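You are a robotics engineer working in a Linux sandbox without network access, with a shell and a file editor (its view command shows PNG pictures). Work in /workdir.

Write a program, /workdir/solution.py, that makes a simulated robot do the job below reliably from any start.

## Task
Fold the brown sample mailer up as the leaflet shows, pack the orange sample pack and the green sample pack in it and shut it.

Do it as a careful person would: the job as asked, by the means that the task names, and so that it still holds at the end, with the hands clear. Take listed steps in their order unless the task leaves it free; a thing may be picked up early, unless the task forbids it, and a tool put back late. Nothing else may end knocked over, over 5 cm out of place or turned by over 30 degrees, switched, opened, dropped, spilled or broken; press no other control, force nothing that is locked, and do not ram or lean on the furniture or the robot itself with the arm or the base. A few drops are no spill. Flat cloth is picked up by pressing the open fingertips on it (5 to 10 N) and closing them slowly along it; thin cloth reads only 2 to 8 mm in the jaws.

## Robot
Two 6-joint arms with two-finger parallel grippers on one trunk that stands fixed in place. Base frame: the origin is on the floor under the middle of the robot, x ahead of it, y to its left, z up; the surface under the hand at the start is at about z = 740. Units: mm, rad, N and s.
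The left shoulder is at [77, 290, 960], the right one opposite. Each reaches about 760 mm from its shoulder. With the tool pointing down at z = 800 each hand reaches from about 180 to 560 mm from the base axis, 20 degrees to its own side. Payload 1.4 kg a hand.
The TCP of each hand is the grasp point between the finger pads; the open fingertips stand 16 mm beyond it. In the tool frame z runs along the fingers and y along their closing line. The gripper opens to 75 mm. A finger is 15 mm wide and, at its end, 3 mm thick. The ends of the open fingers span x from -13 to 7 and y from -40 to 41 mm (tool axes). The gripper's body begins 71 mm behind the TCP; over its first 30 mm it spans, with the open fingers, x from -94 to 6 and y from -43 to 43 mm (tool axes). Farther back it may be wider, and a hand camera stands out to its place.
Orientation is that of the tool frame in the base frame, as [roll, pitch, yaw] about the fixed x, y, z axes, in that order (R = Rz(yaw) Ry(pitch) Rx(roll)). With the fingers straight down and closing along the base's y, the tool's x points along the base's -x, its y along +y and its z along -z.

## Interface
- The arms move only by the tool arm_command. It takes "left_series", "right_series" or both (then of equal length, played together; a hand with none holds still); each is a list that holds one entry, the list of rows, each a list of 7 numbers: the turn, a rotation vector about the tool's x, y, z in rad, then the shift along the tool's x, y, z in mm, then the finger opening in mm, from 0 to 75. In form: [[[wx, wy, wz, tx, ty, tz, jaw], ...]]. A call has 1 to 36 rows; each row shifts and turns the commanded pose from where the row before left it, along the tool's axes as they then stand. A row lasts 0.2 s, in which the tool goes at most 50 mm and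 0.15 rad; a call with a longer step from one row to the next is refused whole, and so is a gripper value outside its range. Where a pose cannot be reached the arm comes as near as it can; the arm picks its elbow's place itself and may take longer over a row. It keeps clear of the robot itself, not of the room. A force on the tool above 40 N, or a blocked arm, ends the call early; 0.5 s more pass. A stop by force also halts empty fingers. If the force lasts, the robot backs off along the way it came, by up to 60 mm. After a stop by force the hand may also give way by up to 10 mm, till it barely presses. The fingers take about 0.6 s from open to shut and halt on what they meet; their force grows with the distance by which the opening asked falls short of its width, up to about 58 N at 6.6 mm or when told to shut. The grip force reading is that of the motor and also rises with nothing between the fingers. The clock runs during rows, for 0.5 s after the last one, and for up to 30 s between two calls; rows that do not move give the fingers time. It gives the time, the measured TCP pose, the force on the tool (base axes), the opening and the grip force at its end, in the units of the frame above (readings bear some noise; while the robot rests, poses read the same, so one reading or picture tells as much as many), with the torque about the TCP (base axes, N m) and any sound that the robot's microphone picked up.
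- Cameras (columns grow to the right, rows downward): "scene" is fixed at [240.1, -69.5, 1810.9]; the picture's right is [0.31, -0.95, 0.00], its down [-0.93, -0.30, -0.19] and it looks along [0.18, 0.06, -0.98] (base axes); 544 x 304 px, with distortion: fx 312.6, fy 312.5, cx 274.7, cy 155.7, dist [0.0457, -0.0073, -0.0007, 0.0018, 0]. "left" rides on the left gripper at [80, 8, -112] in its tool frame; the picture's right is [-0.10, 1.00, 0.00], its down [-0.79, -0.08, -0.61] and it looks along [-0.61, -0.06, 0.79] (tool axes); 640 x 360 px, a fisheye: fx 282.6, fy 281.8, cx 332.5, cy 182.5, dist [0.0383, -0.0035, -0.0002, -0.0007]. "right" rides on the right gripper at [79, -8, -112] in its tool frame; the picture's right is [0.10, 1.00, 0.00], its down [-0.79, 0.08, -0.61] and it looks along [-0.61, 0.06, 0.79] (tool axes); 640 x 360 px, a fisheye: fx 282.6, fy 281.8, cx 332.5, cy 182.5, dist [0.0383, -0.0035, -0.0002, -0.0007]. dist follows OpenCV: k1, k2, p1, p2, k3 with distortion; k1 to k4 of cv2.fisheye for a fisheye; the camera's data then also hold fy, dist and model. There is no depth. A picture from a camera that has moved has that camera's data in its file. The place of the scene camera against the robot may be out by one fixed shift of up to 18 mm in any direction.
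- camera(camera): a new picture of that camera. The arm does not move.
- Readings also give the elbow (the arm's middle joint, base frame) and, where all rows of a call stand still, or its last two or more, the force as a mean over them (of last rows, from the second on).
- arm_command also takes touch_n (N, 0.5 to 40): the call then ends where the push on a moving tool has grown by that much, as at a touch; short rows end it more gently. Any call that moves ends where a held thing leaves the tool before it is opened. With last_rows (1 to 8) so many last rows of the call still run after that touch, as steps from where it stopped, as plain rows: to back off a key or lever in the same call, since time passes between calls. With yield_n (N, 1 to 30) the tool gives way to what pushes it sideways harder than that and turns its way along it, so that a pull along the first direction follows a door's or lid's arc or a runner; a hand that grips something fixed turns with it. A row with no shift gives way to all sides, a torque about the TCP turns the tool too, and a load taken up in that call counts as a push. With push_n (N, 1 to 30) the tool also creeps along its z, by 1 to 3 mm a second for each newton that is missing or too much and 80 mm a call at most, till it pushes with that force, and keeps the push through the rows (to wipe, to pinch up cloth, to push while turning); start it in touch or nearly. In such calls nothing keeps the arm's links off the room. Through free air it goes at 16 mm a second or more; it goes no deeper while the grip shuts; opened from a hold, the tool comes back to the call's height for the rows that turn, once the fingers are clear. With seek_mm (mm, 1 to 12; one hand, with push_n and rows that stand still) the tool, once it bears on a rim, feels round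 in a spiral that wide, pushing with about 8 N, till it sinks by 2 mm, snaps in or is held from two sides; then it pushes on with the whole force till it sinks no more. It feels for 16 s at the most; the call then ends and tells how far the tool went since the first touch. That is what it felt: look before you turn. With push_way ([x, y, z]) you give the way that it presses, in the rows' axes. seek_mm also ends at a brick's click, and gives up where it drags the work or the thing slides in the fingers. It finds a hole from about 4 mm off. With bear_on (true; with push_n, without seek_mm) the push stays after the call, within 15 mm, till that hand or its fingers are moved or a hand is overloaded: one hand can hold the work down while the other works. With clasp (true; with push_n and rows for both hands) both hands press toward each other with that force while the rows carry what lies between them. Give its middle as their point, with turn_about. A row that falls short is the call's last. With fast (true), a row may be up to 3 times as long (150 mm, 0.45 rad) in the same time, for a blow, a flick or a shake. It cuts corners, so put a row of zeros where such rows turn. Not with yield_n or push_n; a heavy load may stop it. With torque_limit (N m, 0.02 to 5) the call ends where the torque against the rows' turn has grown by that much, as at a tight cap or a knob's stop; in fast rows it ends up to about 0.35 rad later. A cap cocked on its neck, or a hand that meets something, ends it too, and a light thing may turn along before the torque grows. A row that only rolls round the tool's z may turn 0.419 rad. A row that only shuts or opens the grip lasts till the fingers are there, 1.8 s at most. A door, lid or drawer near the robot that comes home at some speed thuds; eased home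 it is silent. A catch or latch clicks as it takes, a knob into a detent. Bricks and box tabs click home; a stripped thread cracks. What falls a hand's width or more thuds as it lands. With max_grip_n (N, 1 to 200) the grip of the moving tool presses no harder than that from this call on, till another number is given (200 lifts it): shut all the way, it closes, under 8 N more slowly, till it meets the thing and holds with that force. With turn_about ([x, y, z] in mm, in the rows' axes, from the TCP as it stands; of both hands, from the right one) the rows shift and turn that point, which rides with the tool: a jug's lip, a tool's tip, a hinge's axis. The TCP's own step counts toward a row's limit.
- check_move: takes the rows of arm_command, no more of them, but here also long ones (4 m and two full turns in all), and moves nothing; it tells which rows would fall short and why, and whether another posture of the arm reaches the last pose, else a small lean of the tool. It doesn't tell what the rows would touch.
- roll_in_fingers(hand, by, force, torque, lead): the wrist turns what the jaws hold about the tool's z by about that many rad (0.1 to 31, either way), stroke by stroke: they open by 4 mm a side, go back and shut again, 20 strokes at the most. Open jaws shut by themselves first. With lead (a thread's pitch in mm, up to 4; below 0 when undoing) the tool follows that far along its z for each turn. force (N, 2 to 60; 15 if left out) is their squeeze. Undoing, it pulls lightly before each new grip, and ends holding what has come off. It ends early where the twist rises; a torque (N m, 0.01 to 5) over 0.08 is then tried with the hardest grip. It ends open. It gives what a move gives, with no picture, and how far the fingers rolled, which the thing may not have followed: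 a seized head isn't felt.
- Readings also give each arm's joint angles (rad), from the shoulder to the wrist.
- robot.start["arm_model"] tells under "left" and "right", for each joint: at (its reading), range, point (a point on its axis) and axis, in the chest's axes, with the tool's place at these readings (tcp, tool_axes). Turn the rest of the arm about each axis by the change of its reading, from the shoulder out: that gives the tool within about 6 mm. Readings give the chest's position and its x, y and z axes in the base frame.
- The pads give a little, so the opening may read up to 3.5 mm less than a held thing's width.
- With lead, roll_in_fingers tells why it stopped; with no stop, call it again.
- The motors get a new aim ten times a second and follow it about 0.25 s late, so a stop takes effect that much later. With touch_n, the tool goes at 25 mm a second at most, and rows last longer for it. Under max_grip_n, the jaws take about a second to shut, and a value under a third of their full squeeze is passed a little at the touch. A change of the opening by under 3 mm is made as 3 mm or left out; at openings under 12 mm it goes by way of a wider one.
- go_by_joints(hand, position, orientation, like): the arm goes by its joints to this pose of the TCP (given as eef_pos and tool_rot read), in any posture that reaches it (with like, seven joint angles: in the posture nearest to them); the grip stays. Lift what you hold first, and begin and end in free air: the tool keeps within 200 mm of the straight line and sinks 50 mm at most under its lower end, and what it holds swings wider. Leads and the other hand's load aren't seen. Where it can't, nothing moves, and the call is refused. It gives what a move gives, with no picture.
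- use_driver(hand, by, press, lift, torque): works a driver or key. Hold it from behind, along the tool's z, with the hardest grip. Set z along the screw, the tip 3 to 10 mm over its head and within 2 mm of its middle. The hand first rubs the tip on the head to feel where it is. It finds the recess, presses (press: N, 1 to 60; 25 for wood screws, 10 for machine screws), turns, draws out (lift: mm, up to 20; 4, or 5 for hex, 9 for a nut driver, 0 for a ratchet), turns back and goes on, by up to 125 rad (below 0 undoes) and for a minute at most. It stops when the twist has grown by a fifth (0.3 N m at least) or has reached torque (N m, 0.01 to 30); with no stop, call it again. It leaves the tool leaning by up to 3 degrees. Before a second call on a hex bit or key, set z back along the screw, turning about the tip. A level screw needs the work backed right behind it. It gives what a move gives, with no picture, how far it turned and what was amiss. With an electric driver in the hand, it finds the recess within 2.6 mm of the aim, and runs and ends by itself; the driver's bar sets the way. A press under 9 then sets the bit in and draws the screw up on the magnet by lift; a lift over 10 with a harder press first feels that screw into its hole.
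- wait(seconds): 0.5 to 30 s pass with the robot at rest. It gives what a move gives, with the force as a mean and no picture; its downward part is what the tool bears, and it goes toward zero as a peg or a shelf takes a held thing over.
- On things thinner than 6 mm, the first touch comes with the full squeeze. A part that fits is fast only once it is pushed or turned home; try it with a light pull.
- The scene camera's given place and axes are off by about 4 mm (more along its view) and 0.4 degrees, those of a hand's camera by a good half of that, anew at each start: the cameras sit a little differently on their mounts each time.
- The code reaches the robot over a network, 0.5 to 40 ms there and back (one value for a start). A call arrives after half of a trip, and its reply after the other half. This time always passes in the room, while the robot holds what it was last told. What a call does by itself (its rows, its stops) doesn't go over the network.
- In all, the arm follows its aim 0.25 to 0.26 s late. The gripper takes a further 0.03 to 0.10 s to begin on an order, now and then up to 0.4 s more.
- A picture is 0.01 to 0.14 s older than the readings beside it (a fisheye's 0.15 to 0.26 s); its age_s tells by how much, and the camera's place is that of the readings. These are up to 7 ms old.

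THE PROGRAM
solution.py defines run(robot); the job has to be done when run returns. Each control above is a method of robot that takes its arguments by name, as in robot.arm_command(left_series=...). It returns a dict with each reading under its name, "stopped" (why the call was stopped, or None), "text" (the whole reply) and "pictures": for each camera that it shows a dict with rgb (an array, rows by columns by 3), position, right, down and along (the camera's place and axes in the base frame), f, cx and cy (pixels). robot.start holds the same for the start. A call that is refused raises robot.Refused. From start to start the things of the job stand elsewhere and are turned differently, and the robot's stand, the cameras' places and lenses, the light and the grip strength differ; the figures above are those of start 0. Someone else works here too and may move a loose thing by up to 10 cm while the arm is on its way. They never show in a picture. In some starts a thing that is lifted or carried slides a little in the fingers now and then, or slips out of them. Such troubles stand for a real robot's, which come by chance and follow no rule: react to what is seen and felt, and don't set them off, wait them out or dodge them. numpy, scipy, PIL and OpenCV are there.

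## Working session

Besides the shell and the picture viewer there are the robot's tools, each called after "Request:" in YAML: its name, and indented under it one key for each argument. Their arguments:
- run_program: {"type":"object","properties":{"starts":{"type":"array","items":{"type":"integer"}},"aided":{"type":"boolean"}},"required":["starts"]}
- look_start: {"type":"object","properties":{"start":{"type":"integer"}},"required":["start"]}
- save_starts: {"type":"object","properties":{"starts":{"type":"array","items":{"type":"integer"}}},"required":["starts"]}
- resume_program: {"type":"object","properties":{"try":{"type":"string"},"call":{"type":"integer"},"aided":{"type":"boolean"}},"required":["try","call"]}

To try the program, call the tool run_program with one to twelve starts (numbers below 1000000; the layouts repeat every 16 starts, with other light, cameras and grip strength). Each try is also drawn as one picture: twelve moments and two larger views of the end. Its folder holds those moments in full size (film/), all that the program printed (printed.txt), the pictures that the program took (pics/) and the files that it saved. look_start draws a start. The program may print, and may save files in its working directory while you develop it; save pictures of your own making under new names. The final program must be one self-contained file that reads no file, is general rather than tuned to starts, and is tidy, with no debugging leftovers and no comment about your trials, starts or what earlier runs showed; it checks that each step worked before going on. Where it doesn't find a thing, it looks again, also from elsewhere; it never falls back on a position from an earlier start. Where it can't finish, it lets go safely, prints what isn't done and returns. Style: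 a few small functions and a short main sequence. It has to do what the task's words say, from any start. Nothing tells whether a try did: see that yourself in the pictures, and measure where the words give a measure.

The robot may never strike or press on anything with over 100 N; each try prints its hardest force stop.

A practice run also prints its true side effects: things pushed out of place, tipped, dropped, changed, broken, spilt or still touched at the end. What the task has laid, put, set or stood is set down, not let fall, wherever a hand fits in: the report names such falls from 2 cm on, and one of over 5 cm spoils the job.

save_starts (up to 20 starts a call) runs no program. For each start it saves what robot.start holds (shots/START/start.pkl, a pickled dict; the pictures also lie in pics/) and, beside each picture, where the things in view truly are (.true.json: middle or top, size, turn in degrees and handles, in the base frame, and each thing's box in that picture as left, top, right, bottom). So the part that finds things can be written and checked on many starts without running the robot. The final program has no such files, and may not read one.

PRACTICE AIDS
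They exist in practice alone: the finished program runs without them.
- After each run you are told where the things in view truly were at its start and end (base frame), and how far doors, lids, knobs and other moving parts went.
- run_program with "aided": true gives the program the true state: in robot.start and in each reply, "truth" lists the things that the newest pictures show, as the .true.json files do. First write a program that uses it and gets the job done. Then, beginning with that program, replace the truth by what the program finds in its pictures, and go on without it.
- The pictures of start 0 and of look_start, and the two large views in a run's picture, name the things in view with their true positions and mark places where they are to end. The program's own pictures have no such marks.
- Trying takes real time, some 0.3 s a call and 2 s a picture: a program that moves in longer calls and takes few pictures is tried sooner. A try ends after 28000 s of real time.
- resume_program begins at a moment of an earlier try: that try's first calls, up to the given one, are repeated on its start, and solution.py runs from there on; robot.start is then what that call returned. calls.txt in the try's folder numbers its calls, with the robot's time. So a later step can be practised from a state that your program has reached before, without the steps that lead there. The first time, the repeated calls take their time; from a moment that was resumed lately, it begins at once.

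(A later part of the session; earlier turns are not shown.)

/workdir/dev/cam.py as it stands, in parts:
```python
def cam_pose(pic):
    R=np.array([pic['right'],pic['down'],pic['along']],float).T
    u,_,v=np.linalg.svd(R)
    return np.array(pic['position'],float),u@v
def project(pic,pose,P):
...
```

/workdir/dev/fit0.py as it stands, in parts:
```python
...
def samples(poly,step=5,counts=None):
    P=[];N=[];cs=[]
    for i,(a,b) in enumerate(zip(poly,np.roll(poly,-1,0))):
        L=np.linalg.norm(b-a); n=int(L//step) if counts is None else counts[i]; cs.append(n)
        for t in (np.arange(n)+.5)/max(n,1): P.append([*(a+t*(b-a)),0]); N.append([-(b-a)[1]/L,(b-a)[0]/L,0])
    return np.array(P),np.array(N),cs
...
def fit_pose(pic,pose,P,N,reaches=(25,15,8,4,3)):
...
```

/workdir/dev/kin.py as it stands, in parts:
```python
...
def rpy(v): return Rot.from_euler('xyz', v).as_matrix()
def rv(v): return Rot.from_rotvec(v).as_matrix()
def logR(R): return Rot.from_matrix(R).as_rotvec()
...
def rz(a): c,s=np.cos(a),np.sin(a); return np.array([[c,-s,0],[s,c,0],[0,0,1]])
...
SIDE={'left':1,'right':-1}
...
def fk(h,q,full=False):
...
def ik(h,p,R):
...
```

Request:
run_program:
  starts: [0,14,10]
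  aided: true

```text
start 0: the program ran to its end; ended at 128 s after 116 calls; force stops 0; side effects: none; picture: runs/004_start0/film.png
truly, at the start (base frame, mm): brown sample mailer middle [307.0, -7.0, 741.0], turned -90.0 degrees; orange sample pack middle [333.0, 301.0, 749.0], turned -58.0 degrees; brown sample mailer inside top [311.0, -7.0, 743.0], turned -90.0 degrees; green sample pack middle [406.0, -346.0, 749.0], turned 161.0 degrees; brown sample mailer left outer wall middle [306.0, 123.0, 741.0], turned to 0.0 degrees (shut 90.0, open 0.0); brown sample mailer left wall top middle [306.0, 158.0, 741.0], turned to 0.0 degrees (shut 90.0, open 0.0); brown sample mailer right wall top middle [308.0, -172.0, 741.0], turned to 0.0 degrees (shut 90.0, open 0.0); brown sample mailer right inner wall middle [308.0, -206.0, 741.0], turned to 0.0 degrees (shut 90.0, open 0.0); brown sample mailer right outer wall middle [308.0, -137.0, 741.0], turned to 0.0 degrees (shut 90.0, open 0.0); brown sample mailer left inner wall middle [306.0, 192.0, 741.0], turned to 0.0 degrees (shut 90.0, open 0.0); brown sample mailer right back ear middle [400.0, -129.0, 741.0], turned to 0.0 degrees (shut 90.0, open 0.0); brown sample mailer left back ear middle [398.0, 116.0, 741.0], turned to 0.0 degrees (shut 90.0, open 0.0); brown sample mailer left front ear middle [215.0, 115.0, 741.0], turned to -0.0 degrees (shut 90.0, open 0.0); brown sample mailer right front ear middle [216.0, -130.0, 741.0], turned to -0.0 degrees (shut 90.0, open 0.0); brown sample mailer right lid wing middle [493.0, -116.0, 741.0], turned to 0.0 degrees (shut 90.0, open 0.0); brown sample mailer back wall middle [400.0, -6.0, 741.0], turned to -0.0 degrees (shut 90.0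, open 0.0)
truly, at the end (base frame, mm): brown sample mailer middle [307.0, -7.0, 741.0], turned -90.0 degrees; orange sample pack middle [333.0, 301.0, 749.0], turned -58.0 degrees; brown sample mailer inside top [311.0, -7.0, 743.0], turned -90.0 degrees; green sample pack middle [406.0, -346.0, 749.0], turned 161.0 degrees; brown sample mailer right inner wall middle [308.0, -206.0, 741.0], turned to 0.0 degrees (shut 90.0, open 0.0); brown sample mailer left inner wall middle [306.0, 192.0, 741.0], turned to 0.0 degrees (shut 90.0, open 0.0); brown sample mailer right wall top middle [308.0, -172.0, 741.0], turned to 0.0 degrees (shut 90.0, open 0.0); brown sample mailer left wall top middle [306.0, 158.0, 741.0], turned to 0.0 degrees (shut 90.0, open 0.0); brown sample mailer right outer wall middle [308.0, -137.0, 741.0], turned to 0.0 degrees (shut 90.0, open 0.0); brown sample mailer left outer wall middle [306.0, 123.0, 741.0], turned to 0.0 degrees (shut 90.0, open 0.0); brown sample mailer right front ear middle [216.0, -130.0, 741.0], turned to -0.0 degrees (shut 90.0, open 0.0); brown sample mailer left front ear middle [215.0, 115.0, 741.0], turned to -0.0 degrees (shut 90.0, open 0.0); brown sample mailer right back ear middle [400.0, -129.0, 741.0], turned to 0.0 degrees (shut 90.0, open 0.0); brown sample mailer left back ear middle [398.0, 116.0, 741.0], turned to 0.0 degrees (shut 90.0, open 0.0); brown sample mailer right lid wing middle [493.0, -116.0, 741.0], turned to 0.0 degrees (shut 90.0, open 0.0); brown sample mailer left lid wing middle [492.0, 105.0, 741.0], turned to 0.0 degrees (shut 90.0, open 0.0)
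truly, parts that move: brown sample mailer left outer wall turns from 90 (shut) to 0 (open) degrees: 0 at the start, 0 to 0 on the way, 0 at the end; brown sample mailer left wall top turns from 90 (shut) to 0 (open) degrees: 0 at the start, 0 to 0 on the way, 0 at the end; brown sample mailer right wall top turns from 90 (shut) to 0 (open) degrees: 0 at the start, 0 to 0 on the way, 0 at the end; brown sample mailer right inner wall turns from 90 (shut) to 0 (open) degrees: 0 at the start, 0 to 0 on the way, 0 at the end; brown sample mailer right outer wall turns from 90 (shut) to 0 (open) degrees: 0 at the start, 0 to 0 on the way, 0 at the end; brown sample mailer left inner wall turns from 90 (shut) to 0 (open) degrees: 0 at the start, 0 to 0 on the way, 0 at the end; brown sample mailer right back ear turns from 90 (shut) to 0 (open) degrees: 0 at the start, 0 to 0 on the way, 0 at the end; brown sample mailer left back ear turns from 90 (shut) to 0 (open) degrees: 0 at the start, 0 to 0 on the way, 0 at the end

start 14: the program ran to its end; ended at 123 s after 116 calls; force stops 0; side effects: none; picture: runs/004_start14/film.png
truly, at the start (base frame, mm): brown sample mailer middle [376.0, -46.0, 741.0], turned -94.0 degrees; orange sample pack middle [389.0, 332.0, 749.0], turned -132.0 degrees; brown sample mailer inside top [380.0, -47.0, 743.0], turned -94.0 degrees; green sample pack middle [453.0, -280.0, 749.0], turned -113.0 degrees; brown sample mailer left front ear middle [294.0, 83.0, 741.0], turned to -0.0 degrees (shut 90.0, open 0.0); brown sample mailer front wall middle [283.0, -39.0, 741.0], turned to 0.0 degrees (shut 90.0, open 0.0); brown sample mailer left outer wall middle [386.0, 83.0, 741.0], turned to 0.0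 degrees (shut 90.0, open 0.0); brown sample mailer left wall top middle [389.0, 118.0, 741.0], turned to 0.0 degrees (shut 90.0, open 0.0); brown sample mailer left inner wall middle [391.0, 152.0, 741.0], turned to 0.0 degrees (shut 90.0, open 0.0); brown sample mailer left back ear middle [477.0, 69.0, 741.0], turned to 0.0 degrees (shut 90.0, open 0.0); brown sample mailer right inner wall middle [361.0, -245.0, 741.0], turned to 0.0 degrees (shut 90.0, open 0.0); brown sample mailer right front ear middle [275.0, -161.0, 741.0], turned to -0.0 degrees (shut 90.0, open 0.0); brown sample mailer back wall middle [469.0, -54.0, 741.0], turned to -0.0 degrees (shut 90.0, open 0.0); brown sample mailer right wall top middle [363.0, -211.0, 741.0], turned to 0.0 degrees (shut 90.0, open 0.0); brown sample mailer right outer wall middle [366.0, -176.0, 741.0], turned to 0.0 degrees (shut 90.0, open 0.0); brown sample mailer left lid wing middle [569.0, 50.0, 741.0], turned to 0.0 degrees (shut 90.0, open 0.0)
truly, at the end (base frame, mm): brown sample mailer middle [376.0, -46.0, 741.0], turned -94.0 degrees; orange sample pack middle [389.0, 332.0, 749.0], turned -132.0 degrees; brown sample mailer inside top [380.0, -47.0, 743.0], turned -94.0 degrees; green sample pack middle [453.0, -280.0, 749.0], turned -113.0 degrees; brown sample mailer right inner wall middle [361.0, -245.0, 741.0], turned to 0.0 degrees (shut 90.0, open 0.0); brown sample mailer right wall top middle [363.0, -211.0, 741.0], turned to 0.0 degrees (shut 90.0, open 0.0); brown sample mailer right outer wall middle [366.0, -176.0, 741.0], turned to 0.0 degrees (shut 90.0, open 0.0); brown sample mailer right front ear middle [275.0, -161.0, 741.0], turned to -0.0 degrees (shut 90.0, open 0.0);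 brown sample mailer left inner wall middle [391.0, 152.0, 741.0], turned to 0.0 degrees (shut 90.0, open 0.0); brown sample mailer right back ear middle [458.0, -175.0, 741.0], turned to 0.0 degrees (shut 90.0, open 0.0); brown sample mailer left wall top middle [389.0, 118.0, 741.0], turned to 0.0 degrees (shut 90.0, open 0.0); brown sample mailer left front ear middle [294.0, 83.0, 741.0], turned to -0.0 degrees (shut 90.0, open 0.0); brown sample mailer left outer wall middle [386.0, 83.0, 741.0], turned to 0.0 degrees (shut 90.0, open 0.0); brown sample mailer right lid wing middle [552.0, -171.0, 741.0], turned to 0.0 degrees (shut 90.0, open 0.0); brown sample mailer front wall middle [283.0, -39.0, 741.0], turned to 0.0 degrees (shut 90.0, open 0.0); brown sample mailer left back ear middle [477.0, 69.0, 741.0], turned to 0.0 degrees (shut 90.0, open 0.0)
truly, parts that move: brown sample mailer left front ear turns from 90 (shut) to 0 (open) degrees: -0 at the start, -0 to -0 on the way, -0 at the end; brown sample mailer front wall turns from 90 (shut) to 0 (open) degrees: 0 at the start, 0 to 0 on the way, 0 at the end; brown sample mailer left outer wall turns from 90 (shut) to 0 (open) degrees: 0 at the start, 0 to 0 on the way, 0 at the end; brown sample mailer left wall top turns from 90 (shut) to 0 (open) degrees: 0 at the start, 0 to 0 on the way, 0 at the end; brown sample mailer left inner wall turns from 90 (shut) to 0 (open) degrees: 0 at the start, 0 to 0 on the way, 0 at the end; brown sample mailer left back ear turns from 90 (shut) to 0 (open) degrees: 0 at the start, 0 to 0 on the way, 0 at the end; brown sample mailer right inner wall turns from 90 (shut) to 0 (open) degrees: 0 at the start, 0 to 0 on the way, 0 at the end; brown sample mailer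 right front ear turns from 90 (shut) to 0 (open) degrees: -0 at the start, -0 to -0 on the way, -0 at the end

start 10: the program ran to its end; ended at 121 s after 116 calls; force stops 0; side effects: none; picture: runs/004_start10/film.png
truly, at the start (base frame, mm): brown sample mailer middle [390.0, 101.0, 741.0], turned -78.0 degrees; orange sample pack middle [412.0, 478.0, 749.0], turned 130.0 degrees; brown sample mailer inside top [394.0, 102.0, 743.0], turned -78.0 degrees; green sample pack middle [466.0, -183.0, 749.0], turned 16.0 degrees; brown sample mailer right front ear middle [327.0, -39.0, 741.0], turned to -0.0 degrees (shut 90.0, open 0.0); brown sample mailer left outer wall middle [362.0, 228.0, 741.0], turned to 0.0 degrees (shut 90.0, open 0.0); brown sample mailer left wall top middle [355.0, 262.0, 741.0], turned to 0.0 degrees (shut 90.0, open 0.0); brown sample mailer left front ear middle [275.0, 200.0, 741.0], turned to -0.0 degrees (shut 90.0, open 0.0); brown sample mailer left inner wall middle [347.0, 295.0, 741.0], turned to 0.0 degrees (shut 90.0, open 0.0); brown sample mailer front wall middle [300.0, 81.0, 741.0], turned to 0.0 degrees (shut 90.0, open 0.0); brown sample mailer right outer wall middle [419.0, -26.0, 741.0], turned to 0.0 degrees (shut 90.0, open 0.0); brown sample mailer right wall top middle [426.0, -60.0, 741.0], turned to 0.0 degrees (shut 90.0, open 0.0); brown sample mailer left back ear middle [454.0, 240.0, 741.0], turned to 0.0 degrees (shut 90.0, open 0.0); brown sample mailer right inner wall middle [433.0, -94.0, 741.0], turned to 0.0 degrees (shut 90.0, open 0.0); brown sample mailer back wall middle [481.0, 121.0, 741.0], turned to -0.0 degrees (shut 90.0, open 0.0); brown sample mailer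 right back ear middle [506.0, 1.0, 741.0], turned to 0.0 degrees (shut 90.0, open 0.0)
truly, at the end (base frame, mm): brown sample mailer middle [390.0, 101.0, 741.0], turned -78.0 degrees; orange sample pack middle [412.0, 478.0, 749.0], turned 130.0 degrees; brown sample mailer inside top [394.0, 102.0, 743.0], turned -78.0 degrees; green sample pack middle [466.0, -183.0, 749.0], turned 16.0 degrees; brown sample mailer left inner wall middle [347.0, 295.0, 741.0], turned to 0.0 degrees (shut 90.0, open 0.0); brown sample mailer left wall top middle [355.0, 262.0, 741.0], turned to 0.0 degrees (shut 90.0, open 0.0); brown sample mailer left outer wall middle [362.0, 228.0, 741.0], turned to 0.0 degrees (shut 90.0, open 0.0); brown sample mailer left front ear middle [275.0, 200.0, 741.0], turned to -0.0 degrees (shut 90.0, open 0.0); brown sample mailer left back ear middle [454.0, 240.0, 741.0], turned to 0.0 degrees (shut 90.0, open 0.0); brown sample mailer left lid wing middle [548.0, 249.0, 741.0], turned to 0.0 degrees (shut 90.0, open 0.0); brown sample mailer front wall middle [300.0, 81.0, 741.0], turned to 0.0 degrees (shut 90.0, open 0.0); brown sample mailer back wall middle [481.0, 121.0, 741.0], turned to -0.0 degrees (shut 90.0, open 0.0); brown sample mailer right inner wall middle [433.0, -94.0, 741.0], turned to 0.0 degrees (shut 90.0, open 0.0); brown sample mailer right wall top middle [426.0, -60.0, 741.0], turned to 0.0 degrees (shut 90.0, open 0.0); brown sample mailer right front ear middle [327.0, -39.0, 741.0], turned to -0.0 degrees (shut 90.0, open 0.0); brown sample mailer lid middle [571.0, 141.0, 741.0], turned to -0.0 degrees (shut 90.0, open 0.0)
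truly, parts that move: brown sample mailer right front ear turns from 90 (shut) to 0 (open) degrees: -0 at the start, -0 to -0 on the way, -0 at the end; brown sample mailer left outer wall turns from 90 (shut) to 0 (open) degrees: 0 at the start, 0 to 0 on the way, 0 at the end; brown sample mailer left wall top turns from 90 (shut) to 0 (open) degrees: 0 at the start, 0 to 0 on the way, 0 at the end; brown sample mailer left front ear turns from 90 (shut) to 0 (open) degrees: -0 at the start, -0 to -0 on the way, -0 at the end; brown sample mailer left inner wall turns from 90 (shut) to 0 (open) degrees: 0 at the start, 0 to 0 on the way, 0 at the end; brown sample mailer front wall turns from 90 (shut) to 0 (open) degrees: 0 at the start, 0 to 0 on the way, 0 at the end; brown sample mailer right outer wall turns from 90 (shut) to 0 (open) degrees: 0 at the start, 0 to 0 on the way, 0 at the end; brown sample mailer right wall top turns from 90 (shut) to 0 (open) degrees: 0 at the start, 0 to 0 on the way, 0 at the end
```

```bash
cd /workdir; python3 - <<'EOF'
import pickle,cv2,numpy as np
L=pickle.load(open('runs/003_start0/log.pkl','rb'))
M=pickle.load(open('runs/004_start14/log.pkl','rb'))
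K=pickle.load(open('runs/004_start10/log.pkl','rb'))
a=[cv2.resize(l['pic']['rgb'][::-1,::-1,::-1][y:y+160,x:x+270],None,fx=3,fy=3,interpolation=cv2.INTER_NEAREST) for l,x,y in ((L[6],170,170),(L[20],200,170),(M[3],150,180),(K[30],150,180))]
cv2.imwrite('v/a.png',np.vstack([np.hstack(a[:2]),np.hstack(a[2:])]))
EOF
```

```text
(no output)
```

View /workdir/v/a.png

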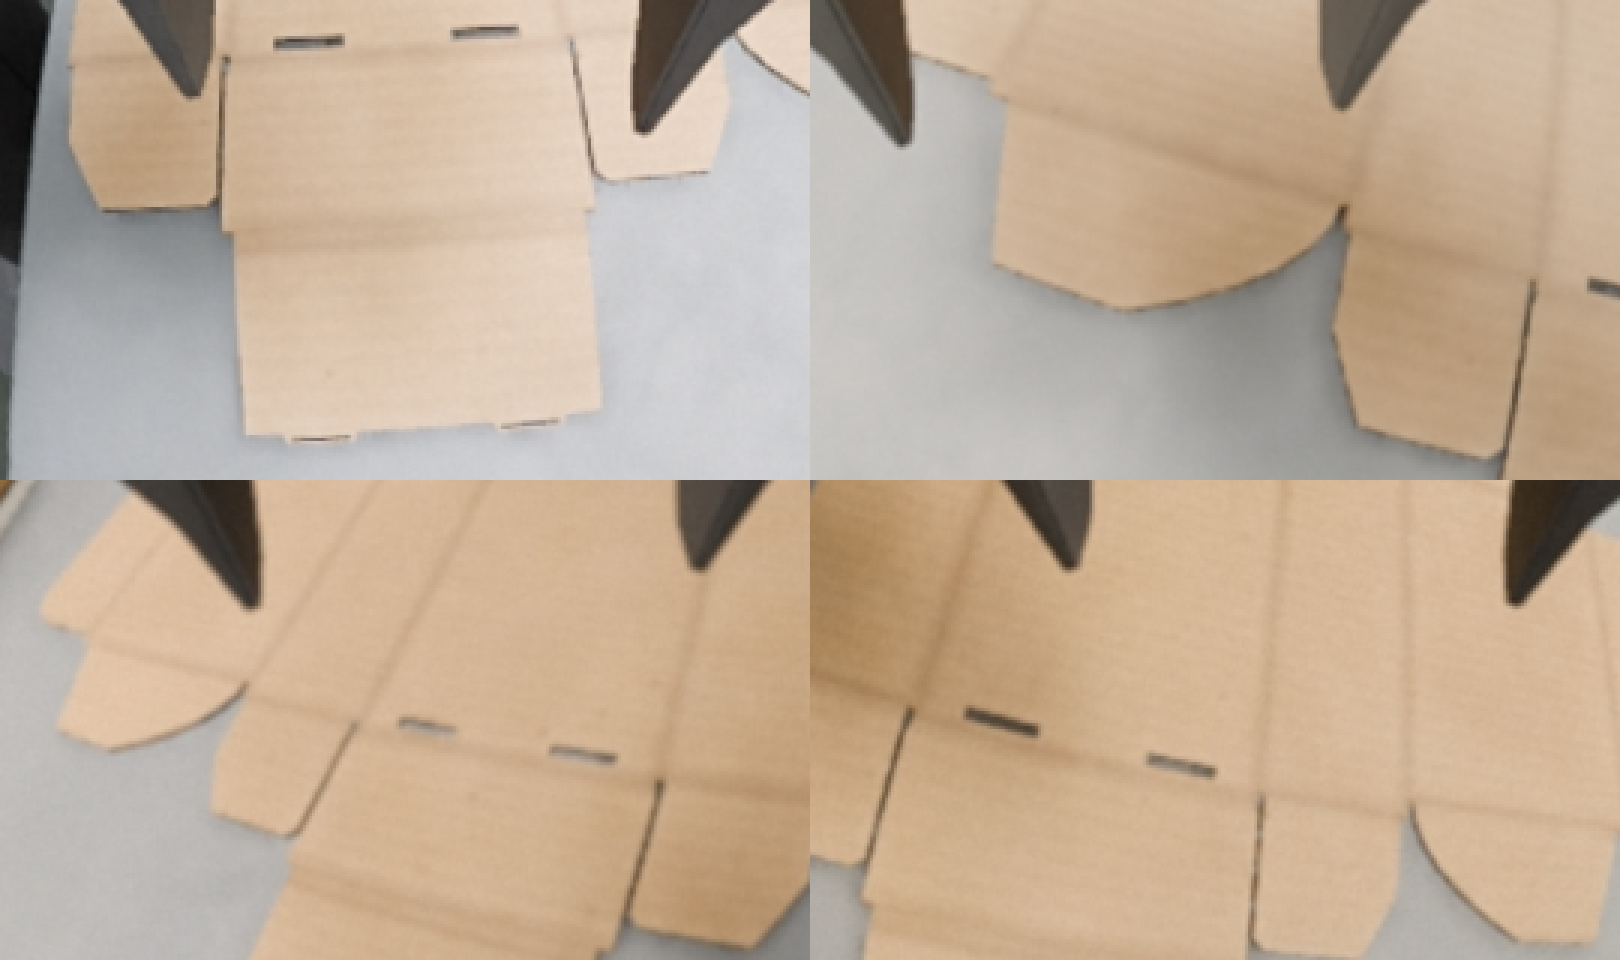

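```bash
cd /workdir; cat > dev/t3.py <<'EOF'
for f in ('kin','cam','fit0'): exec(open(f'dev/{f}.py').read())
def warmth(pic):
    c=cv2.GaussianBlur(pic['rgb'].astype(np.float32),(0,0),0.7)
    dark=cv2.dilate(cv2.morphologyEx((c[...,0]<115).astype(np.uint8),cv2.MORPH_OPEN,np.ones((7,7))),np.ones((9,9)))
    return c[...,0]-c[...,2], 255.*(1-dark)
half=np.array([(-113,4),(-117,9),(-124,11),(-124,94),(-121.5,128),(-107,150),(-68,150),(-65,146),(-63,147),(-63,160),(-58.5,160.1),(-58.5,228),(58.5,228),(58.5,160.1),(63,160),(63,147),(65,146),(68,150),(107,150),(121.5,128),(124,94),(129,97),(138,112),(158,128),(181,140),(216,140),(237,87),(244,84),(285,82),(296,75),(300.5,62)],float)
full=lambda h:np.r_[h,h[::-1]*[1,-1]]
P,N,cs=samples(full(half),4)
for a in (1,-1):
  for b in (1,-1):
    p,n,_=samples(np.array([(20,88),(46,88),(46,94.5),(20,94.5)]),5); P=np.r_[P,p*[a,b,1]]; N=np.r_[N,n*[a,b,1]]
P[:,2]=3
keep=~((abs(P[:,1])>226)&(abs(P[:,0])>18)&(abs(P[:,0])<48)); P=P[keep];N=N[keep]
REF={'left inner wall':(0,168),'right inner wall':(0,-168),'left outer wall':(0,98.2),'right outer wall':(0,-98.2),'left wall top':(0,161.1),'right wall top':(0,-161.1),'left back ear':(93.8,94.8),'right back ear':(93.8,-94.8),'left front ear':(-93.8,94.8),'right front ear':(-93.8,-94.8)}
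def true_frame(truth):
    a=[];b=[]
    for t in truth:
        if t['name'][20:] in REF: a.append(REF[t['name'][20:]]); b.append(t['pivot'][:2])
    a=np.array(a)@[1,1j];b=np.array(b)@[1,1j]; w=np.angle(((b-b.mean())*np.conj(a-a.mean())).sum()); c=b.mean()-np.exp(1j*w)*a.mean()
    return np.array([c.real,c.imag,740]),rz(w)
if __name__=='__main__':
  obs=[]
  for s in (0,14,10):
    L=pickle.load(open(f'runs/004_start{s}/log.pkl','rb')); C,B=true_frame(L[0]['truth'])
    if s==0: L+=[l for i,l in enumerate(pickle.load(open('runs/003_start0/log.pkl','rb'))) if i<9 or 13<=i<22]
    for l in L[1:]:
      h=l['cam']; pic=l['pic']; p,R=cam_pose(pic); p0=((p-C)@B,B.T@R)
      obs.append(dict(s=s,h=h,pic=pic,pose=p0,st=l['st'],cmd=l['cmd'][h],C=C,B=B))
  for it in range(3):
    S=np.zeros(len(P));Wt=S+1e-3
    for o in obs:
      o['pose'],e,n,g,res=fit_pose(o['pic'],o['pose'],P,N,(25,15,8,4,3) if it==0 else (3,2))
      o.update(e=e[g],n=n[g],P=P[g].copy(),res=res)
      sc=((project(o['pic'],o['pose'],P[g]+N[g])-project(o['pic'],o['pose'],P[g]))*n[g]).sum(1); w=1/(1+(res/1)**2)
      S[g]+=-res*sc*w; Wt[g]+=sc*sc*w
    d=S/Wt; mir=np.argmin(np.linalg.norm(P[:,None]-P*[1,-1,1],axis=2),1); d=(d+d[mir])/2
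    P=P+N*d[:,None]; print(np.median([np.median(abs(o['res'])) for o in obs]),abs(d).max(),d.mean())
  print([(len(o['res']),np.median(abs(o['res'])).round(2).item()) for o in obs if np.median(abs(o['res']))>.35 or len(o['res'])<150])
  for o in obs: o['pic']={k:v for k,v in o['pic'].items() if k!='rgb'}
  pickle.dump((obs,P,N),open('dev/obs.pkl','wb'))
EOF
time python3 dev/t3.py
cat > dev/t4.py <<'EOF'
for f in ('kin','cam','fit0'): exec(open(f'dev/{f}.py').read())
obs,P,N=pickle.load(open('dev/obs.pkl','rb'))
for s in (0,):
 for h in SIDE:
  for o in [o for o in obs if o['s']==s and o['h']==h][:26]:
    st=o['st']; tp,tR=np.array(st[h+'_eef_pos']),rpy(st[h+'_tool_rot']); p,R=cam_pose(o['pic']); B,C=o['B'],o['C']
    mp,mR=(p-tp)@tR,tR.T@R
    Rt=B@o['pose'][1]@mR.T; pt=B@o['pose'][0]+C-Rt@mp
    q=ik(h,tp,tR)[0]
    print(len(o['res']),q,np.degrees(ik(h,pt,Rt)[0]-q).round(1),(pt-tp).round(1),np.degrees(ik(h,*o['cmd'][:2])[0]-q).round(1))
EOF
python3 dev/t4.py | tr -s ' '
```

```text
0.39469071559348945 2.0634739261299844 0.022484217787854647
0.17204506754723745 0.7794403221930521 0.0173788729475727
0.12448399376101597 1.1581307179827953 0.0019107481558425434
[(90, 0.15), (145, 0.12), (126, 0.13), (142, 0.14)]
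192 [ 0.58 0.86 1.15 1.29 1.1 -1.46] [-0.3 0.8 -1. 0.6 0.1 -2.9] [ 4.3 0. -2. ] [-0.2 0. 0.5 0. -0.4 -0.7]
193 [ 0.54 0.72 1.23 1.3 1.19 -1.3 ] [ 0.1 1.2 -1.6 0.9 0. -2.9] [ 3.5 -2.3 -2.3] [-0.3 0. -0.1 0.3 0.3 0.4]
199 [ 0.96 0.08 2.29 0.29 1.68 -1.26] [-0.6 1.1 -0.2 0.5 -0.2 -3.9] [ 3.4 2.5 -4.5] [-0.1 -0.2 -0. -0.5 0.4 0.3]
283 [ 0.53 -0.13 2.21 0.71 1.32 -0.57] [ 0.8 1.1 -0.9 0.7 0.6 -2.6] [ 1.3 -1.6 -1.2] [-0.1 -0. -0.2 0.6 -0.5 0.4]
298 [ 0.8 -0.24 2.25 0.76 1.65 -0.54] [ 0.3 1.5 -0.8 0.6 0.1 -2.8] [ 2. -0.7 -2. ] [ 0.1 -0. -0.1 0.6 0.4 0.6]
258 [ 0.83 0.01 2.43 0.15 1.65 -0.52] [-0.4 1.2 -0.9 1.1 -0.1 -3.6] [ 3.1 2.7 -2.8] [-0.1 0.4 -0.1 -0.8 0.2 0.6]
249 [ 0.76 0.35 1.69 0.98 1.52 -0.26] [ 0.1 1.5 -1.7 1.6 0.2 -3. ] [ 2.7 0.4 -1.3] [ 0. 0.6 -0.4 0.2 -0.3 0.6]
226 [ 0.66 0.78 1.27 1.1 1.33 -0.23] [-0.2 1.6 -2.3 1.8 0.2 -3.2] [ 4.5 2. -1.9] [-0.2 0.4 -1. 1.2 -0.6 0.1]
235 [ 1.14 0.51 1.57 1.11 1.89 -0.17] [-0.3 1.9 -1.5 1.4 0. -3.2] [ 3.8 1.4 -3.7] [-0. -0. -0.2 -0.4 0.6 0.2]
273 [ 0.46 0.15 2.35 0.19 1.11 -0.07] [ 0.5 0.7 -0.9 1.3 0.4 -3.1] [ 0.1 0.6 -2.2] [-0. -0.3 0.2 -1. -0.5 0.7]
246 [ 0.85 0.48 1.74 0.74 1.62 -0.01] [-0.2 1.3 -1.4 1.5 -0. -3.3] [ 2.3 2.8 -2.4] [ 0.2 0.3 -0.6 1. 0.6 0.5]
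213 [0.59 0.65 1.37 1.22 1.27 0.04] [ 0. 1.6 -2.4 1.6 0.2 -2.9] [ 4.1 0.3 -1. ] [-0.1 0.4 -0.3 0.5 -0.7 0.5]
184 [0.41 0.65 1.5 1.18 1.08 0.49] [ 0.4 1.4 -2.3 1.4 -0. -2.6] [ 2.4 -1.9 -0.2] [-0.1 -0. -0.1 -0.3 -0.8 0.5]
286 [0.61 0.17 1.8 1.03 1.3 0.53] [ 0.4 1.6 -1.7 1.3 0.2 -2.6] [ 1.2 -0.5 -1.6] [-0.1 -0.5 0.3 -0.5 0.7 0.4]
168 [0.57 0.74 1.38 1.08 1.27 0.6 ] [-0. 1.6 -2.4 1.6 -0.1 -3.2] [ 2.6 0.3 -1.4] [-0.3 1. -1.8 1.5 -0.5 0.3]
257 [1.03 0.72 1.36 1.07 1.96 0.64] [-0.4 1.6 -1.3 1.1 -0.2 -3.5] [ 2.5 4.5 -4.6] [-0.1 -0.2 -0.1 -0.3 0.5 0.1]
271 [0.94 0.49 1.52 1. 1.67 0.68] [-0.2 1.6 -1.3 1.1 0.1 -3.5] [ 1.7 3.5 -5.1] [-0.1 -0.1 -0.6 0. -0.5 0.5]
204 [0.87 0.75 1.35 1.02 1.7 0.86] [-0.6 1.4 -1.6 1.2 -0.4 -3.7] [ 2.6 4.3 -3.1] [ 0.2 0.1 -0.6 1.1 0.5 0.9]
189 [0.69 0.92 1.12 1.31 1.4 1.12] [-0.3 2.1 -3.2 1.8 -0.1 -3. ] [ 3.6 0.7 -1.8] [ 0.1 0.5 -0.5 0.7 -0.4 0.6]
239 [0.65 0.18 2.35 0.17 1.41 1.38] [ 0.1 1.3 -1.7 1.8 -0. -3.3] [-0.6 0.5 -3.4] [ 0.1 -0.3 0.2 -0.9 0.2 0.8]
223 [0.74 0.2 2.3 0.18 1.46 1.44] [-0.4 1.4 -1.6 1.5 -0.2 -3.5] [ 1.7 2.1 -4. ] [ 0.1 0.3 -0.3 0.8 0.3 0.6]
216 [0.79 0.07 2.45 0.19 1.64 1.61] [-0.6 1.5 -1.6 1.5 -0.4 -3.7] [ 1.4 2.3 -3.8] [ 0.3 -0.3 -0.3 0.2 0.5 0.9]
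210 [0.58 0.66 1.37 1.23 1.27 0.05] [ 0.2 1.7 -2.5 1.7 0.2 -2.8] [ 3. -0.4 -1.5] [ 0.1 -0.3 -0.3 -0.3 -0.6 -0.3]
210 [0.59 0.65 1.38 1.21 1.25 0.04] [-0.1 1.6 -2.5 1.6 -0. -2.9] [ 4.6 0.3 -0.6] [-0. 0.1 -0.4 0.9 0.5 0.5]
213 [0.59 0.65 1.38 1.22 1.27 0.04] [ 0.3 1.7 -2.5 1.7 0.1 -2.9] [ 3.3 -1.1 -0.9] [-0.2 0.4 -0.5 0.7 -0.6 0.4]
219 [0.58 0.66 1.36 1.24 1.25 0.06] [-0. 1.8 -2.6 1.8 0.1 -2.8] [ 3.9 0.3 -1.4] [ 0.1 -0.3 0.3 -0.6 0.5 -0.5]
201 [ 0.71 0.39 1.9 0.64 1.52 -1.54] [ 1.7 -0.7 2. -3.9 1.1 -0.2] [-1.1 10.3 -0.9] [-0.1 0.3 0.3 -0.8 -0.4 -0.4]
306 [ 0.57 -0.05 2.01 0.92 1.58 -1.08] [ 2.6 -0.8 1.4 -2.9 1.2 0.3] [-0. 12.3 -0.1] [-0.5 -0.3 0.4 0.4 0.5 0.2]
277 [ 0.47 0.35 1.76 0.97 1.26 -1.07] [ 1.9 -1.5 2.7 -4.3 1. -0. ] [ 0.5 10.1 -2.8] [ 0. 0.6 -0.3 0.2 -0.8 0.2]
162 [ 0.7 0.66 1.44 1.12 1.3 -0.98] [ 1.7 -1.2 3.1 -5.1 0.6 -0.3] [-1.1 11.2 -6.5] [-0.1 1.1 -0.9 0.2 0.6 0.3]
285 [ 0.82 -0.02 2.14 0.65 1.79 -0.98] [ 2.3 0.2 0.7 -2.5 1.5 0.2] [-1.2 11.7 -0.3] [ 0.2 -0. 0.3 -1.1 0.5 0.5]
248 [ 0.68 0.02 2.07 0.78 1.52 -0.98] [ 2.7 -0.6 1.4 -3.3 1.6 0.4] [-0.7 12.4 -0.4] [-0. 0.2 -0.1 0.4 -0.7 0.5]
253 [ 0.44 0.29 1.74 0.92 1.32 -0.96] [ 1.9 -1.4 2.5 -4. 1.2 -0.2] [ 1.2 10. -1.4] [ 0.1 0.3 -0.2 0.3 -0.5 0.5]
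217 [ 0.65 0.21 1.83 0.86 1.47 -0.95] [ 2.2 -0.8 1.9 -3.6 1.2 0. ] [-1.4 12.1 -2. ] [ 0.6 -0.3 0.3 -0.7 0.7 0.9]
237 [ 1. 0.25 1.86 0.88 1.93 -0.92] [ 2. 0.5 0.6 -2.5 1. 0.2] [-3.4 12.7 -3.8] [-0.1 0.5 -0.2 0.3 0.6 0.5]
295 [ 0.51 -0.06 2.14 0.81 1.27 -0.62] [ 2.8 -1.3 1.7 -3.6 1.6 0.5] [ 0.3 10.9 -1.2] [ 0.3 0.2 0.2 -1. -0.2 0.9]
264 [ 0.66 0.14 2.19 0.46 1.58 -0.57] [ 2. -0.4 1.2 -3.1 1.2 -0.2] [ 0.2 10.4 -0.1] [ 0.5 0.6 -0.1 -0.7 0.6 0.7]
227 [ 0.99 0.66 1.34 1.28 1.83 -0.5 ] [ 1.6 0. 1.5 -3.5 0.4 -0.2] [-3.3 12.3 -8.4] [ 0.1 -0. 0.3 0. 0.5 0.6]
233 [ 0.49 0.63 1.42 1.26 1.2 -0.43] [ 1.6 -1.7 3.5 -5.2 0.6 -0.2] [-0.4 8.8 -8. ] [ 0.1 -0.3 0.5 -0.8 -0.5 0.6]
225 [ 0.66 1.01 0.9 1.36 1.29 -0.35] [ 1.3 -2.1 5. -6. 0.4 -0.6] [-1.1 9.4 -8.1] [-0.1 -0.2 0.9 -0.2 0.5 0.2]
257 [ 0.86 0.35 1.67 0.96 1.76 -0.14] [ 1.9 -0. 1.4 -3.1 0.8 -0.2] [-2.7 11.4 -5.1] [-0.1 -0.1 0.3 -0.6 0.6 0.2]
287 [ 0.56 0.34 1.88 0.85 1.17 -0.09] [ 1.9 -1.2 2.4 -4.5 1. 0.1] [-0.9 8.8 -5.3] [-0.1 0. 0.1 -0.6 -0.6 0.6]
261 [ 1.03 0.29 1.69 1.04 1.79 -0.02] [ 1.9 0.4 0.8 -2.9 0.7 0. ] [-3.6 12.3 -6. ] [ 0.2 -0.2 0.1 0.1 0.7 0.7]
183 [0.46 0.79 1.3 1.12 1.12 0.37] [ 1.3 -1.7 3.7 -5.5 0.7 -0.3] [-0.6 7.4 -7. ] [ 0.3 0.1 0.2 -0.2 -0.7 1. ]
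264 [0.53 0.44 1.52 1.21 1.24 0.49] [ 1.8 -1.4 2.7 -4.6 0.8 0.2] [-1.2 9.5 -6.4] [ 0.4 -0.4 0.2 0.2 0.5 1. ]
263 [0.26 0.09 2.1 0.81 1.08 0.95] [ 2.3 -1.8 2.1 -4.1 1.3 0.5] [-1.2 8.7 -2.3] [-0.4 -0.1 0.1 -0.4 -0.8 0.4]
245 [0.56 0.44 1.58 1.1 1.39 1.76] [ 1.5 -1.1 2.5 -4.2 0.7 -0.3] [-1.9 9. -3.9] [-0.4 0.1 -0.2 0.4 0.4 0.3]
190 [0.42 0.45 1.72 1.06 1.28 1.82] [ 1.4 -1.3 2.6 -4.5 0.5 -0.3] [-0.9 7.7 -3.8] [-0.3 0.7 -0.7 -0.1 -0.6 0.3]
238 [ 0.99 0.66 1.34 1.28 1.85 -0.49] [ 1.7 0.1 1.6 -3.4 0.5 -0. ] [-3.7 11.2 -8.9] [ 0. -0.4 0.1 -0.3 -0.4 -0.1]
230 [ 1. 0.66 1.33 1.28 1.83 -0.5 ] [ 1.5 0.1 1.4 -3.5 0.4 -0.1] [-2.3 11.5 -8.4] [-0.2 -0.2 0.6 -0.1 0.5 0.4]
232 [ 1. 0.65 1.34 1.28 1.85 -0.5 ] [ 1.6 0.1 1.4 -3.5 0.5 -0.1] [-2.7 11.9 -8.3] [-0. 0.1 0.4 -0.2 -0.4 0.6]
241 [ 1. 0.66 1.34 1.29 1.83 -0.48] [ 1.5 0.1 1.5 -3.4 0.4 -0. ] [-3.2 11.2 -9.2] [-0.1 -0.4 0.4 -0.6 0.5 -0.3]
real	0m9.814s
user	0m9.677s
sys	0m0.321s
```

```bash
cd /workdir; cat > dev/t5.py <<'EOF'
for f in ('kin','cam','fit0'): exec(open(f'dev/{f}.py').read())
obs,P,N=pickle.load(open('dev/obs.pkl','rb'))
def feats(h,q,qc):
    p,R,Pj,A=fk(h,q,True); D=np.pi/180
    tw=lambda a,c:np.r_[np.cross(a,p-c),a]*D
    sh=lambda a:np.r_[a,0,0,0]
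    J=[tw(A[i],Pj[i]) for i in range(6)]; I=np.eye(3)
    ms=[(1.25,(Pj[1]+Pj[2])/2,1),(0.85,(Pj[2]+Pj[3])/2,2),(0.46,(Pj[3]+Pj[4])/2,3),(0.35,Pj[4]+R[:,2]*20,4),(0.6,Pj[4]+R[:,2]*75,5)]
    tg=[sum(A[i]@np.cross(c-Pj[i],[0,0,-9.81e-3*m]) for m,c,k in ms if k>=i) for i in range(6)]
    u=lambda v:v/np.linalg.norm(v)
    return dict(bs=[sh(a) for a in I],br=[tw(a,Pj[0]) for a in I[:2]],jo=J,ts=[sh(a) for a in R.T],tr=[tw(a,p) for a in R.T],wr=[tw(a,p) for a in I],
      g=[J[i]*tg[i] for i in (1,2,3,4)],fr=[J[i]*np.degrees(qc-q)[i] for i in range(6)],gain=[J[i]*(q[i]-[.7,.4,1.7,1,1.57,0][i]) for i in range(6)],
      ln=[sh(u(Pj[2]-Pj[1])),sh(u(Pj[3]-Pj[2]))]),p
def lin(o):
    h=o['h'];st=o['st']; tp,tR=np.array(st[h+'_eef_pos']),rpy(st[h+'_tool_rot']); p,R=cam_pose(o['pic']); B,C=o['B'],o['C']
    Rc=B@o['pose'][1]; pc=B@o['pose'][0]+C; E=Rc@R.T
    y=np.r_[pc-tp-E@(p-tp),logR(E)]
    def r(y):
        E=rv(y[3:]); return ((project(o['pic'],((tp+y[:3]+E@(p-tp)-C)@B,B.T@E@R),o['P'])-o['e'])*o['n']).sum(1)
    Jm=np.array([(r(y+d*1e-5)-r(y))/1e-5 for d in np.eye(6)]).T
    cov=np.linalg.inv(Jm.T@Jm)*0.6**2+np.diag([.1]*3+[.0005]*3)**2
    return y,np.linalg.cholesky(np.linalg.inv(cov)).T,feats(h,ik(h,tp,tR)[0],ik(h,*o['cmd'][:2])[0])[0]
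D={(s,h):[lin(o) for o in obs if o['s']==s and o['h']==h] for s in (0,14,10) for h in SIDE}
import sys
for ks in [a.split(',') for a in sys.argv[1:]]:
  print(ks)
  for key,d in D.items():
    X=[np.array(sum([F[k] for k in ks],[])).T for y,W,F in d]
    A=np.vstack([W@x for (y,W,F),x in zip(d,X)]); b=np.concatenate([W@y for y,W,F in d])
    c=np.linalg.solve(A.T@A+np.eye(A.shape[1])*.3,A.T@b); e=np.array([y-x@c for (y,W,F),x in zip(d,X)])
    print(' ',key,np.sqrt(np.mean((A@c-b)**2)).round(2),e.std(0)*[1,1,1,57,57,57],c.round(1) if len(sys.argv)<3 else '')
EOF
python3 dev/t5.py jo,ts,tr,bs jo,ts,tr,bs,br jo,ts,tr,bs,br,fr jo,ts,tr,bs,br,fr,g jo,ts,tr,bs,br,fr,gain  jo,ts,tr,bs,br,fr,gain,g,ln,wr | tr -s ' '
```

```text
['jo', 'ts', 'tr', 'bs']
 (0, 'left') 6.85 [0.89 1.37 1.3 0.23 0.32 0.23] 
 (0, 'right') 6.11 [0.94 1.1 1.19 0.15 0.36 0.24] 
 (14, 'left') 4.88 [0.74 0.99 1.03 0.19 0.17 0.15] 
 (14, 'right') 5.92 [1.13 0.99 1.23 0.22 0.3 0.16] 
 (10, 'left') 5.22 [1. 0.98 0.95 0.17 0.21 0.16] 
 (10, 'right') 4.53 [0.6 0.92 0.98 0.14 0.16 0.15] 
['jo', 'ts', 'tr', 'bs', 'br']
 (0, 'left') 4.72 [0.85 1.15 0.63 0.21 0.31 0.18] 
 (0, 'right') 4.22 [0.79 0.92 0.54 0.2 0.28 0.19] 
 (14, 'left') 4.16 [0.63 0.84 0.62 0.19 0.15 0.15] 
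 (14, 'right') 3.55 [0.54 0.7 0.53 0.14 0.2 0.11] 
 (10, 'left') 4.01 [0.64 0.87 0.57 0.19 0.16 0.17] 
 (10, 'right') 3.76 [0.56 0.8 0.55 0.09 0.13 0.1 ] 
['jo', 'ts', 'tr', 'bs', 'br', 'fr']
 (0, 'left') 4.14 [0.79 1.08 0.53 0.19 0.27 0.15] 
 (0, 'right') 3.64 [0.69 0.87 0.47 0.2 0.23 0.16] 
 (14, 'left') 3.45 [0.65 0.78 0.52 0.13 0.1 0.15] 
 (14, 'right') 3.12 [0.5 0.7 0.47 0.11 0.15 0.1 ] 
 (10, 'left') 3.66 [0.62 0.9 0.53 0.15 0.11 0.17] 
 (10, 'right') 3.24 [0.54 0.78 0.44 0.09 0.08 0.09] 
['jo', 'ts', 'tr', 'bs', 'br', 'fr', 'g']
 (0, 'left') 3.23 [0.59 0.78 0.55 0.15 0.13 0.15] 
 (0, 'right') 2.87 [0.53 0.65 0.35 0.13 0.16 0.15] 
 (14, 'left') 3.28 [0.63 0.71 0.51 0.12 0.09 0.14] 
 (14, 'right') 2.64 [0.52 0.6 0.35 0.09 0.12 0.11] 
 (10, 'left') 3.07 [0.51 0.83 0.4 0.15 0.08 0.15] 
 (10, 'right') 3.02 [0.48 0.75 0.37 0.1 0.08 0.09] 
['jo', 'ts', 'tr', 'bs', 'br', 'fr', 'gain']
 (0, 'left') 3.37 [0.67 0.73 0.55 0.14 0.16 0.16] 
 (0, 'right') 2.95 [0.6 0.59 0.48 0.12 0.18 0.16] 
 (14, 'left') 3.16 [0.63 0.58 0.52 0.13 0.09 0.14] 
 (14, 'right') 2.76 [0.5 0.64 0.37 0.09 0.12 0.1 ] 
 (10, 'left') 3.4 [0.56 0.78 0.56 0.15 0.1 0.16] 
 (10, 'right') 3.08 [0.49 0.75 0.41 0.09 0.08 0.09] 
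['jo', 'ts', 'tr', 'bs', 'br', 'fr', 'gain', 'g', 'ln', 'wr']
 (0, 'left') 2.96 [0.59 0.66 0.43 0.13 0.14 0.14] 
 (0, 'right') 2.63 [0.57 0.51 0.38 0.1 0.16 0.15] 
 (14, 'left') 2.83 [0.63 0.47 0.4 0.09 0.08 0.13] 
 (14, 'right') 2.44 [0.48 0.62 0.32 0.09 0.1 0.1 ] 
 (10, 'left') 2.99 [0.49 0.82 0.39 0.15 0.09 0.14] 
 (10, 'right') 2.89 [0.46 0.71 0.4 0.1 0.07 0.09] 
```

```bash
cd /workdir; cat > dev/t6.py <<'EOF'
for f in ('kin','cam'): exec(open(f'dev/{f}.py').read())
L=pickle.load(open('runs/003_start0/log.pkl','rb'))
def view(l,h,fn,ar,br,res=0.3):
    pic=l['pic']; st=l['st']; tp,tR=np.array(st[h+'_eef_pos']),rpy(st[h+'_tool_rot']); p,R=cam_pose(pic); pose=((p-tp)@tR,tR.T@R)
    Bz,A=np.meshgrid(np.arange(*br,res),np.arange(*ar,res),indexing='ij')
    uv=project(pic,pose,np.stack(fn(A,Bz),-1)).astype(np.float32)
    im=(255*(cv2.remap(pic['rgb'],uv[...,0],uv[...,1],cv2.INTER_CUBIC)[:,:,::-1]/255.)**.6).astype(np.uint8)
    for a in range(ar[0],ar[1],10):
      for b in range(br[0],br[1],10): cv2.circle(im,(int((a-ar[0])/res),int((b-br[0])/res)),3 if a==b==0 else 1,(0,0,255),-1)
    return im
i=23
print([l['cam'] for l in L[23:]])
r1=[view(L[0],'right',lambda a,b:(a,a*0+37.5,b),(-100,30),(-110,30)),view(L[0],'right',lambda a,b:(a,a*0-37.5,b),(-100,30),(-110,30)),view(L[0],'right',lambda a,b:(a*0+6,a,b),(-80,80),(-110,30))]
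r2=[view(L[23],'left',lambda a,b:(a,a*0,b),(-100,30),(-110,30)),view(L[33],'left',lambda a,b:(a,a*0,b),(-100,30),(-110,30)),view(L[27],'left',lambda a,b:(a*0+6,a,b),(-80,80),(-110,30))]
cv2.imwrite('v/a.png',np.vstack([np.hstack(r1),np.hstack(r2)]))
r3=[view(L[23],'left',lambda a,b:(a,a*0,b),(-120,120),(-200,30),.4),view(L[29],'left',lambda a,b:(a*0+6,a,b),(-90,90),(-200,30),.4),view(L[25],'left',lambda a,b:(a*.707,a*.707,b),(-120,120),(-200,30),.4)]
cv2.imwrite('v/b.png',np.hstack(r3))
EOF
python3 dev/t6.py
```

```text
['right', 'left', 'right', 'left', 'right', 'left', 'right', 'left', 'right', 'left', 'right', 'left']
```

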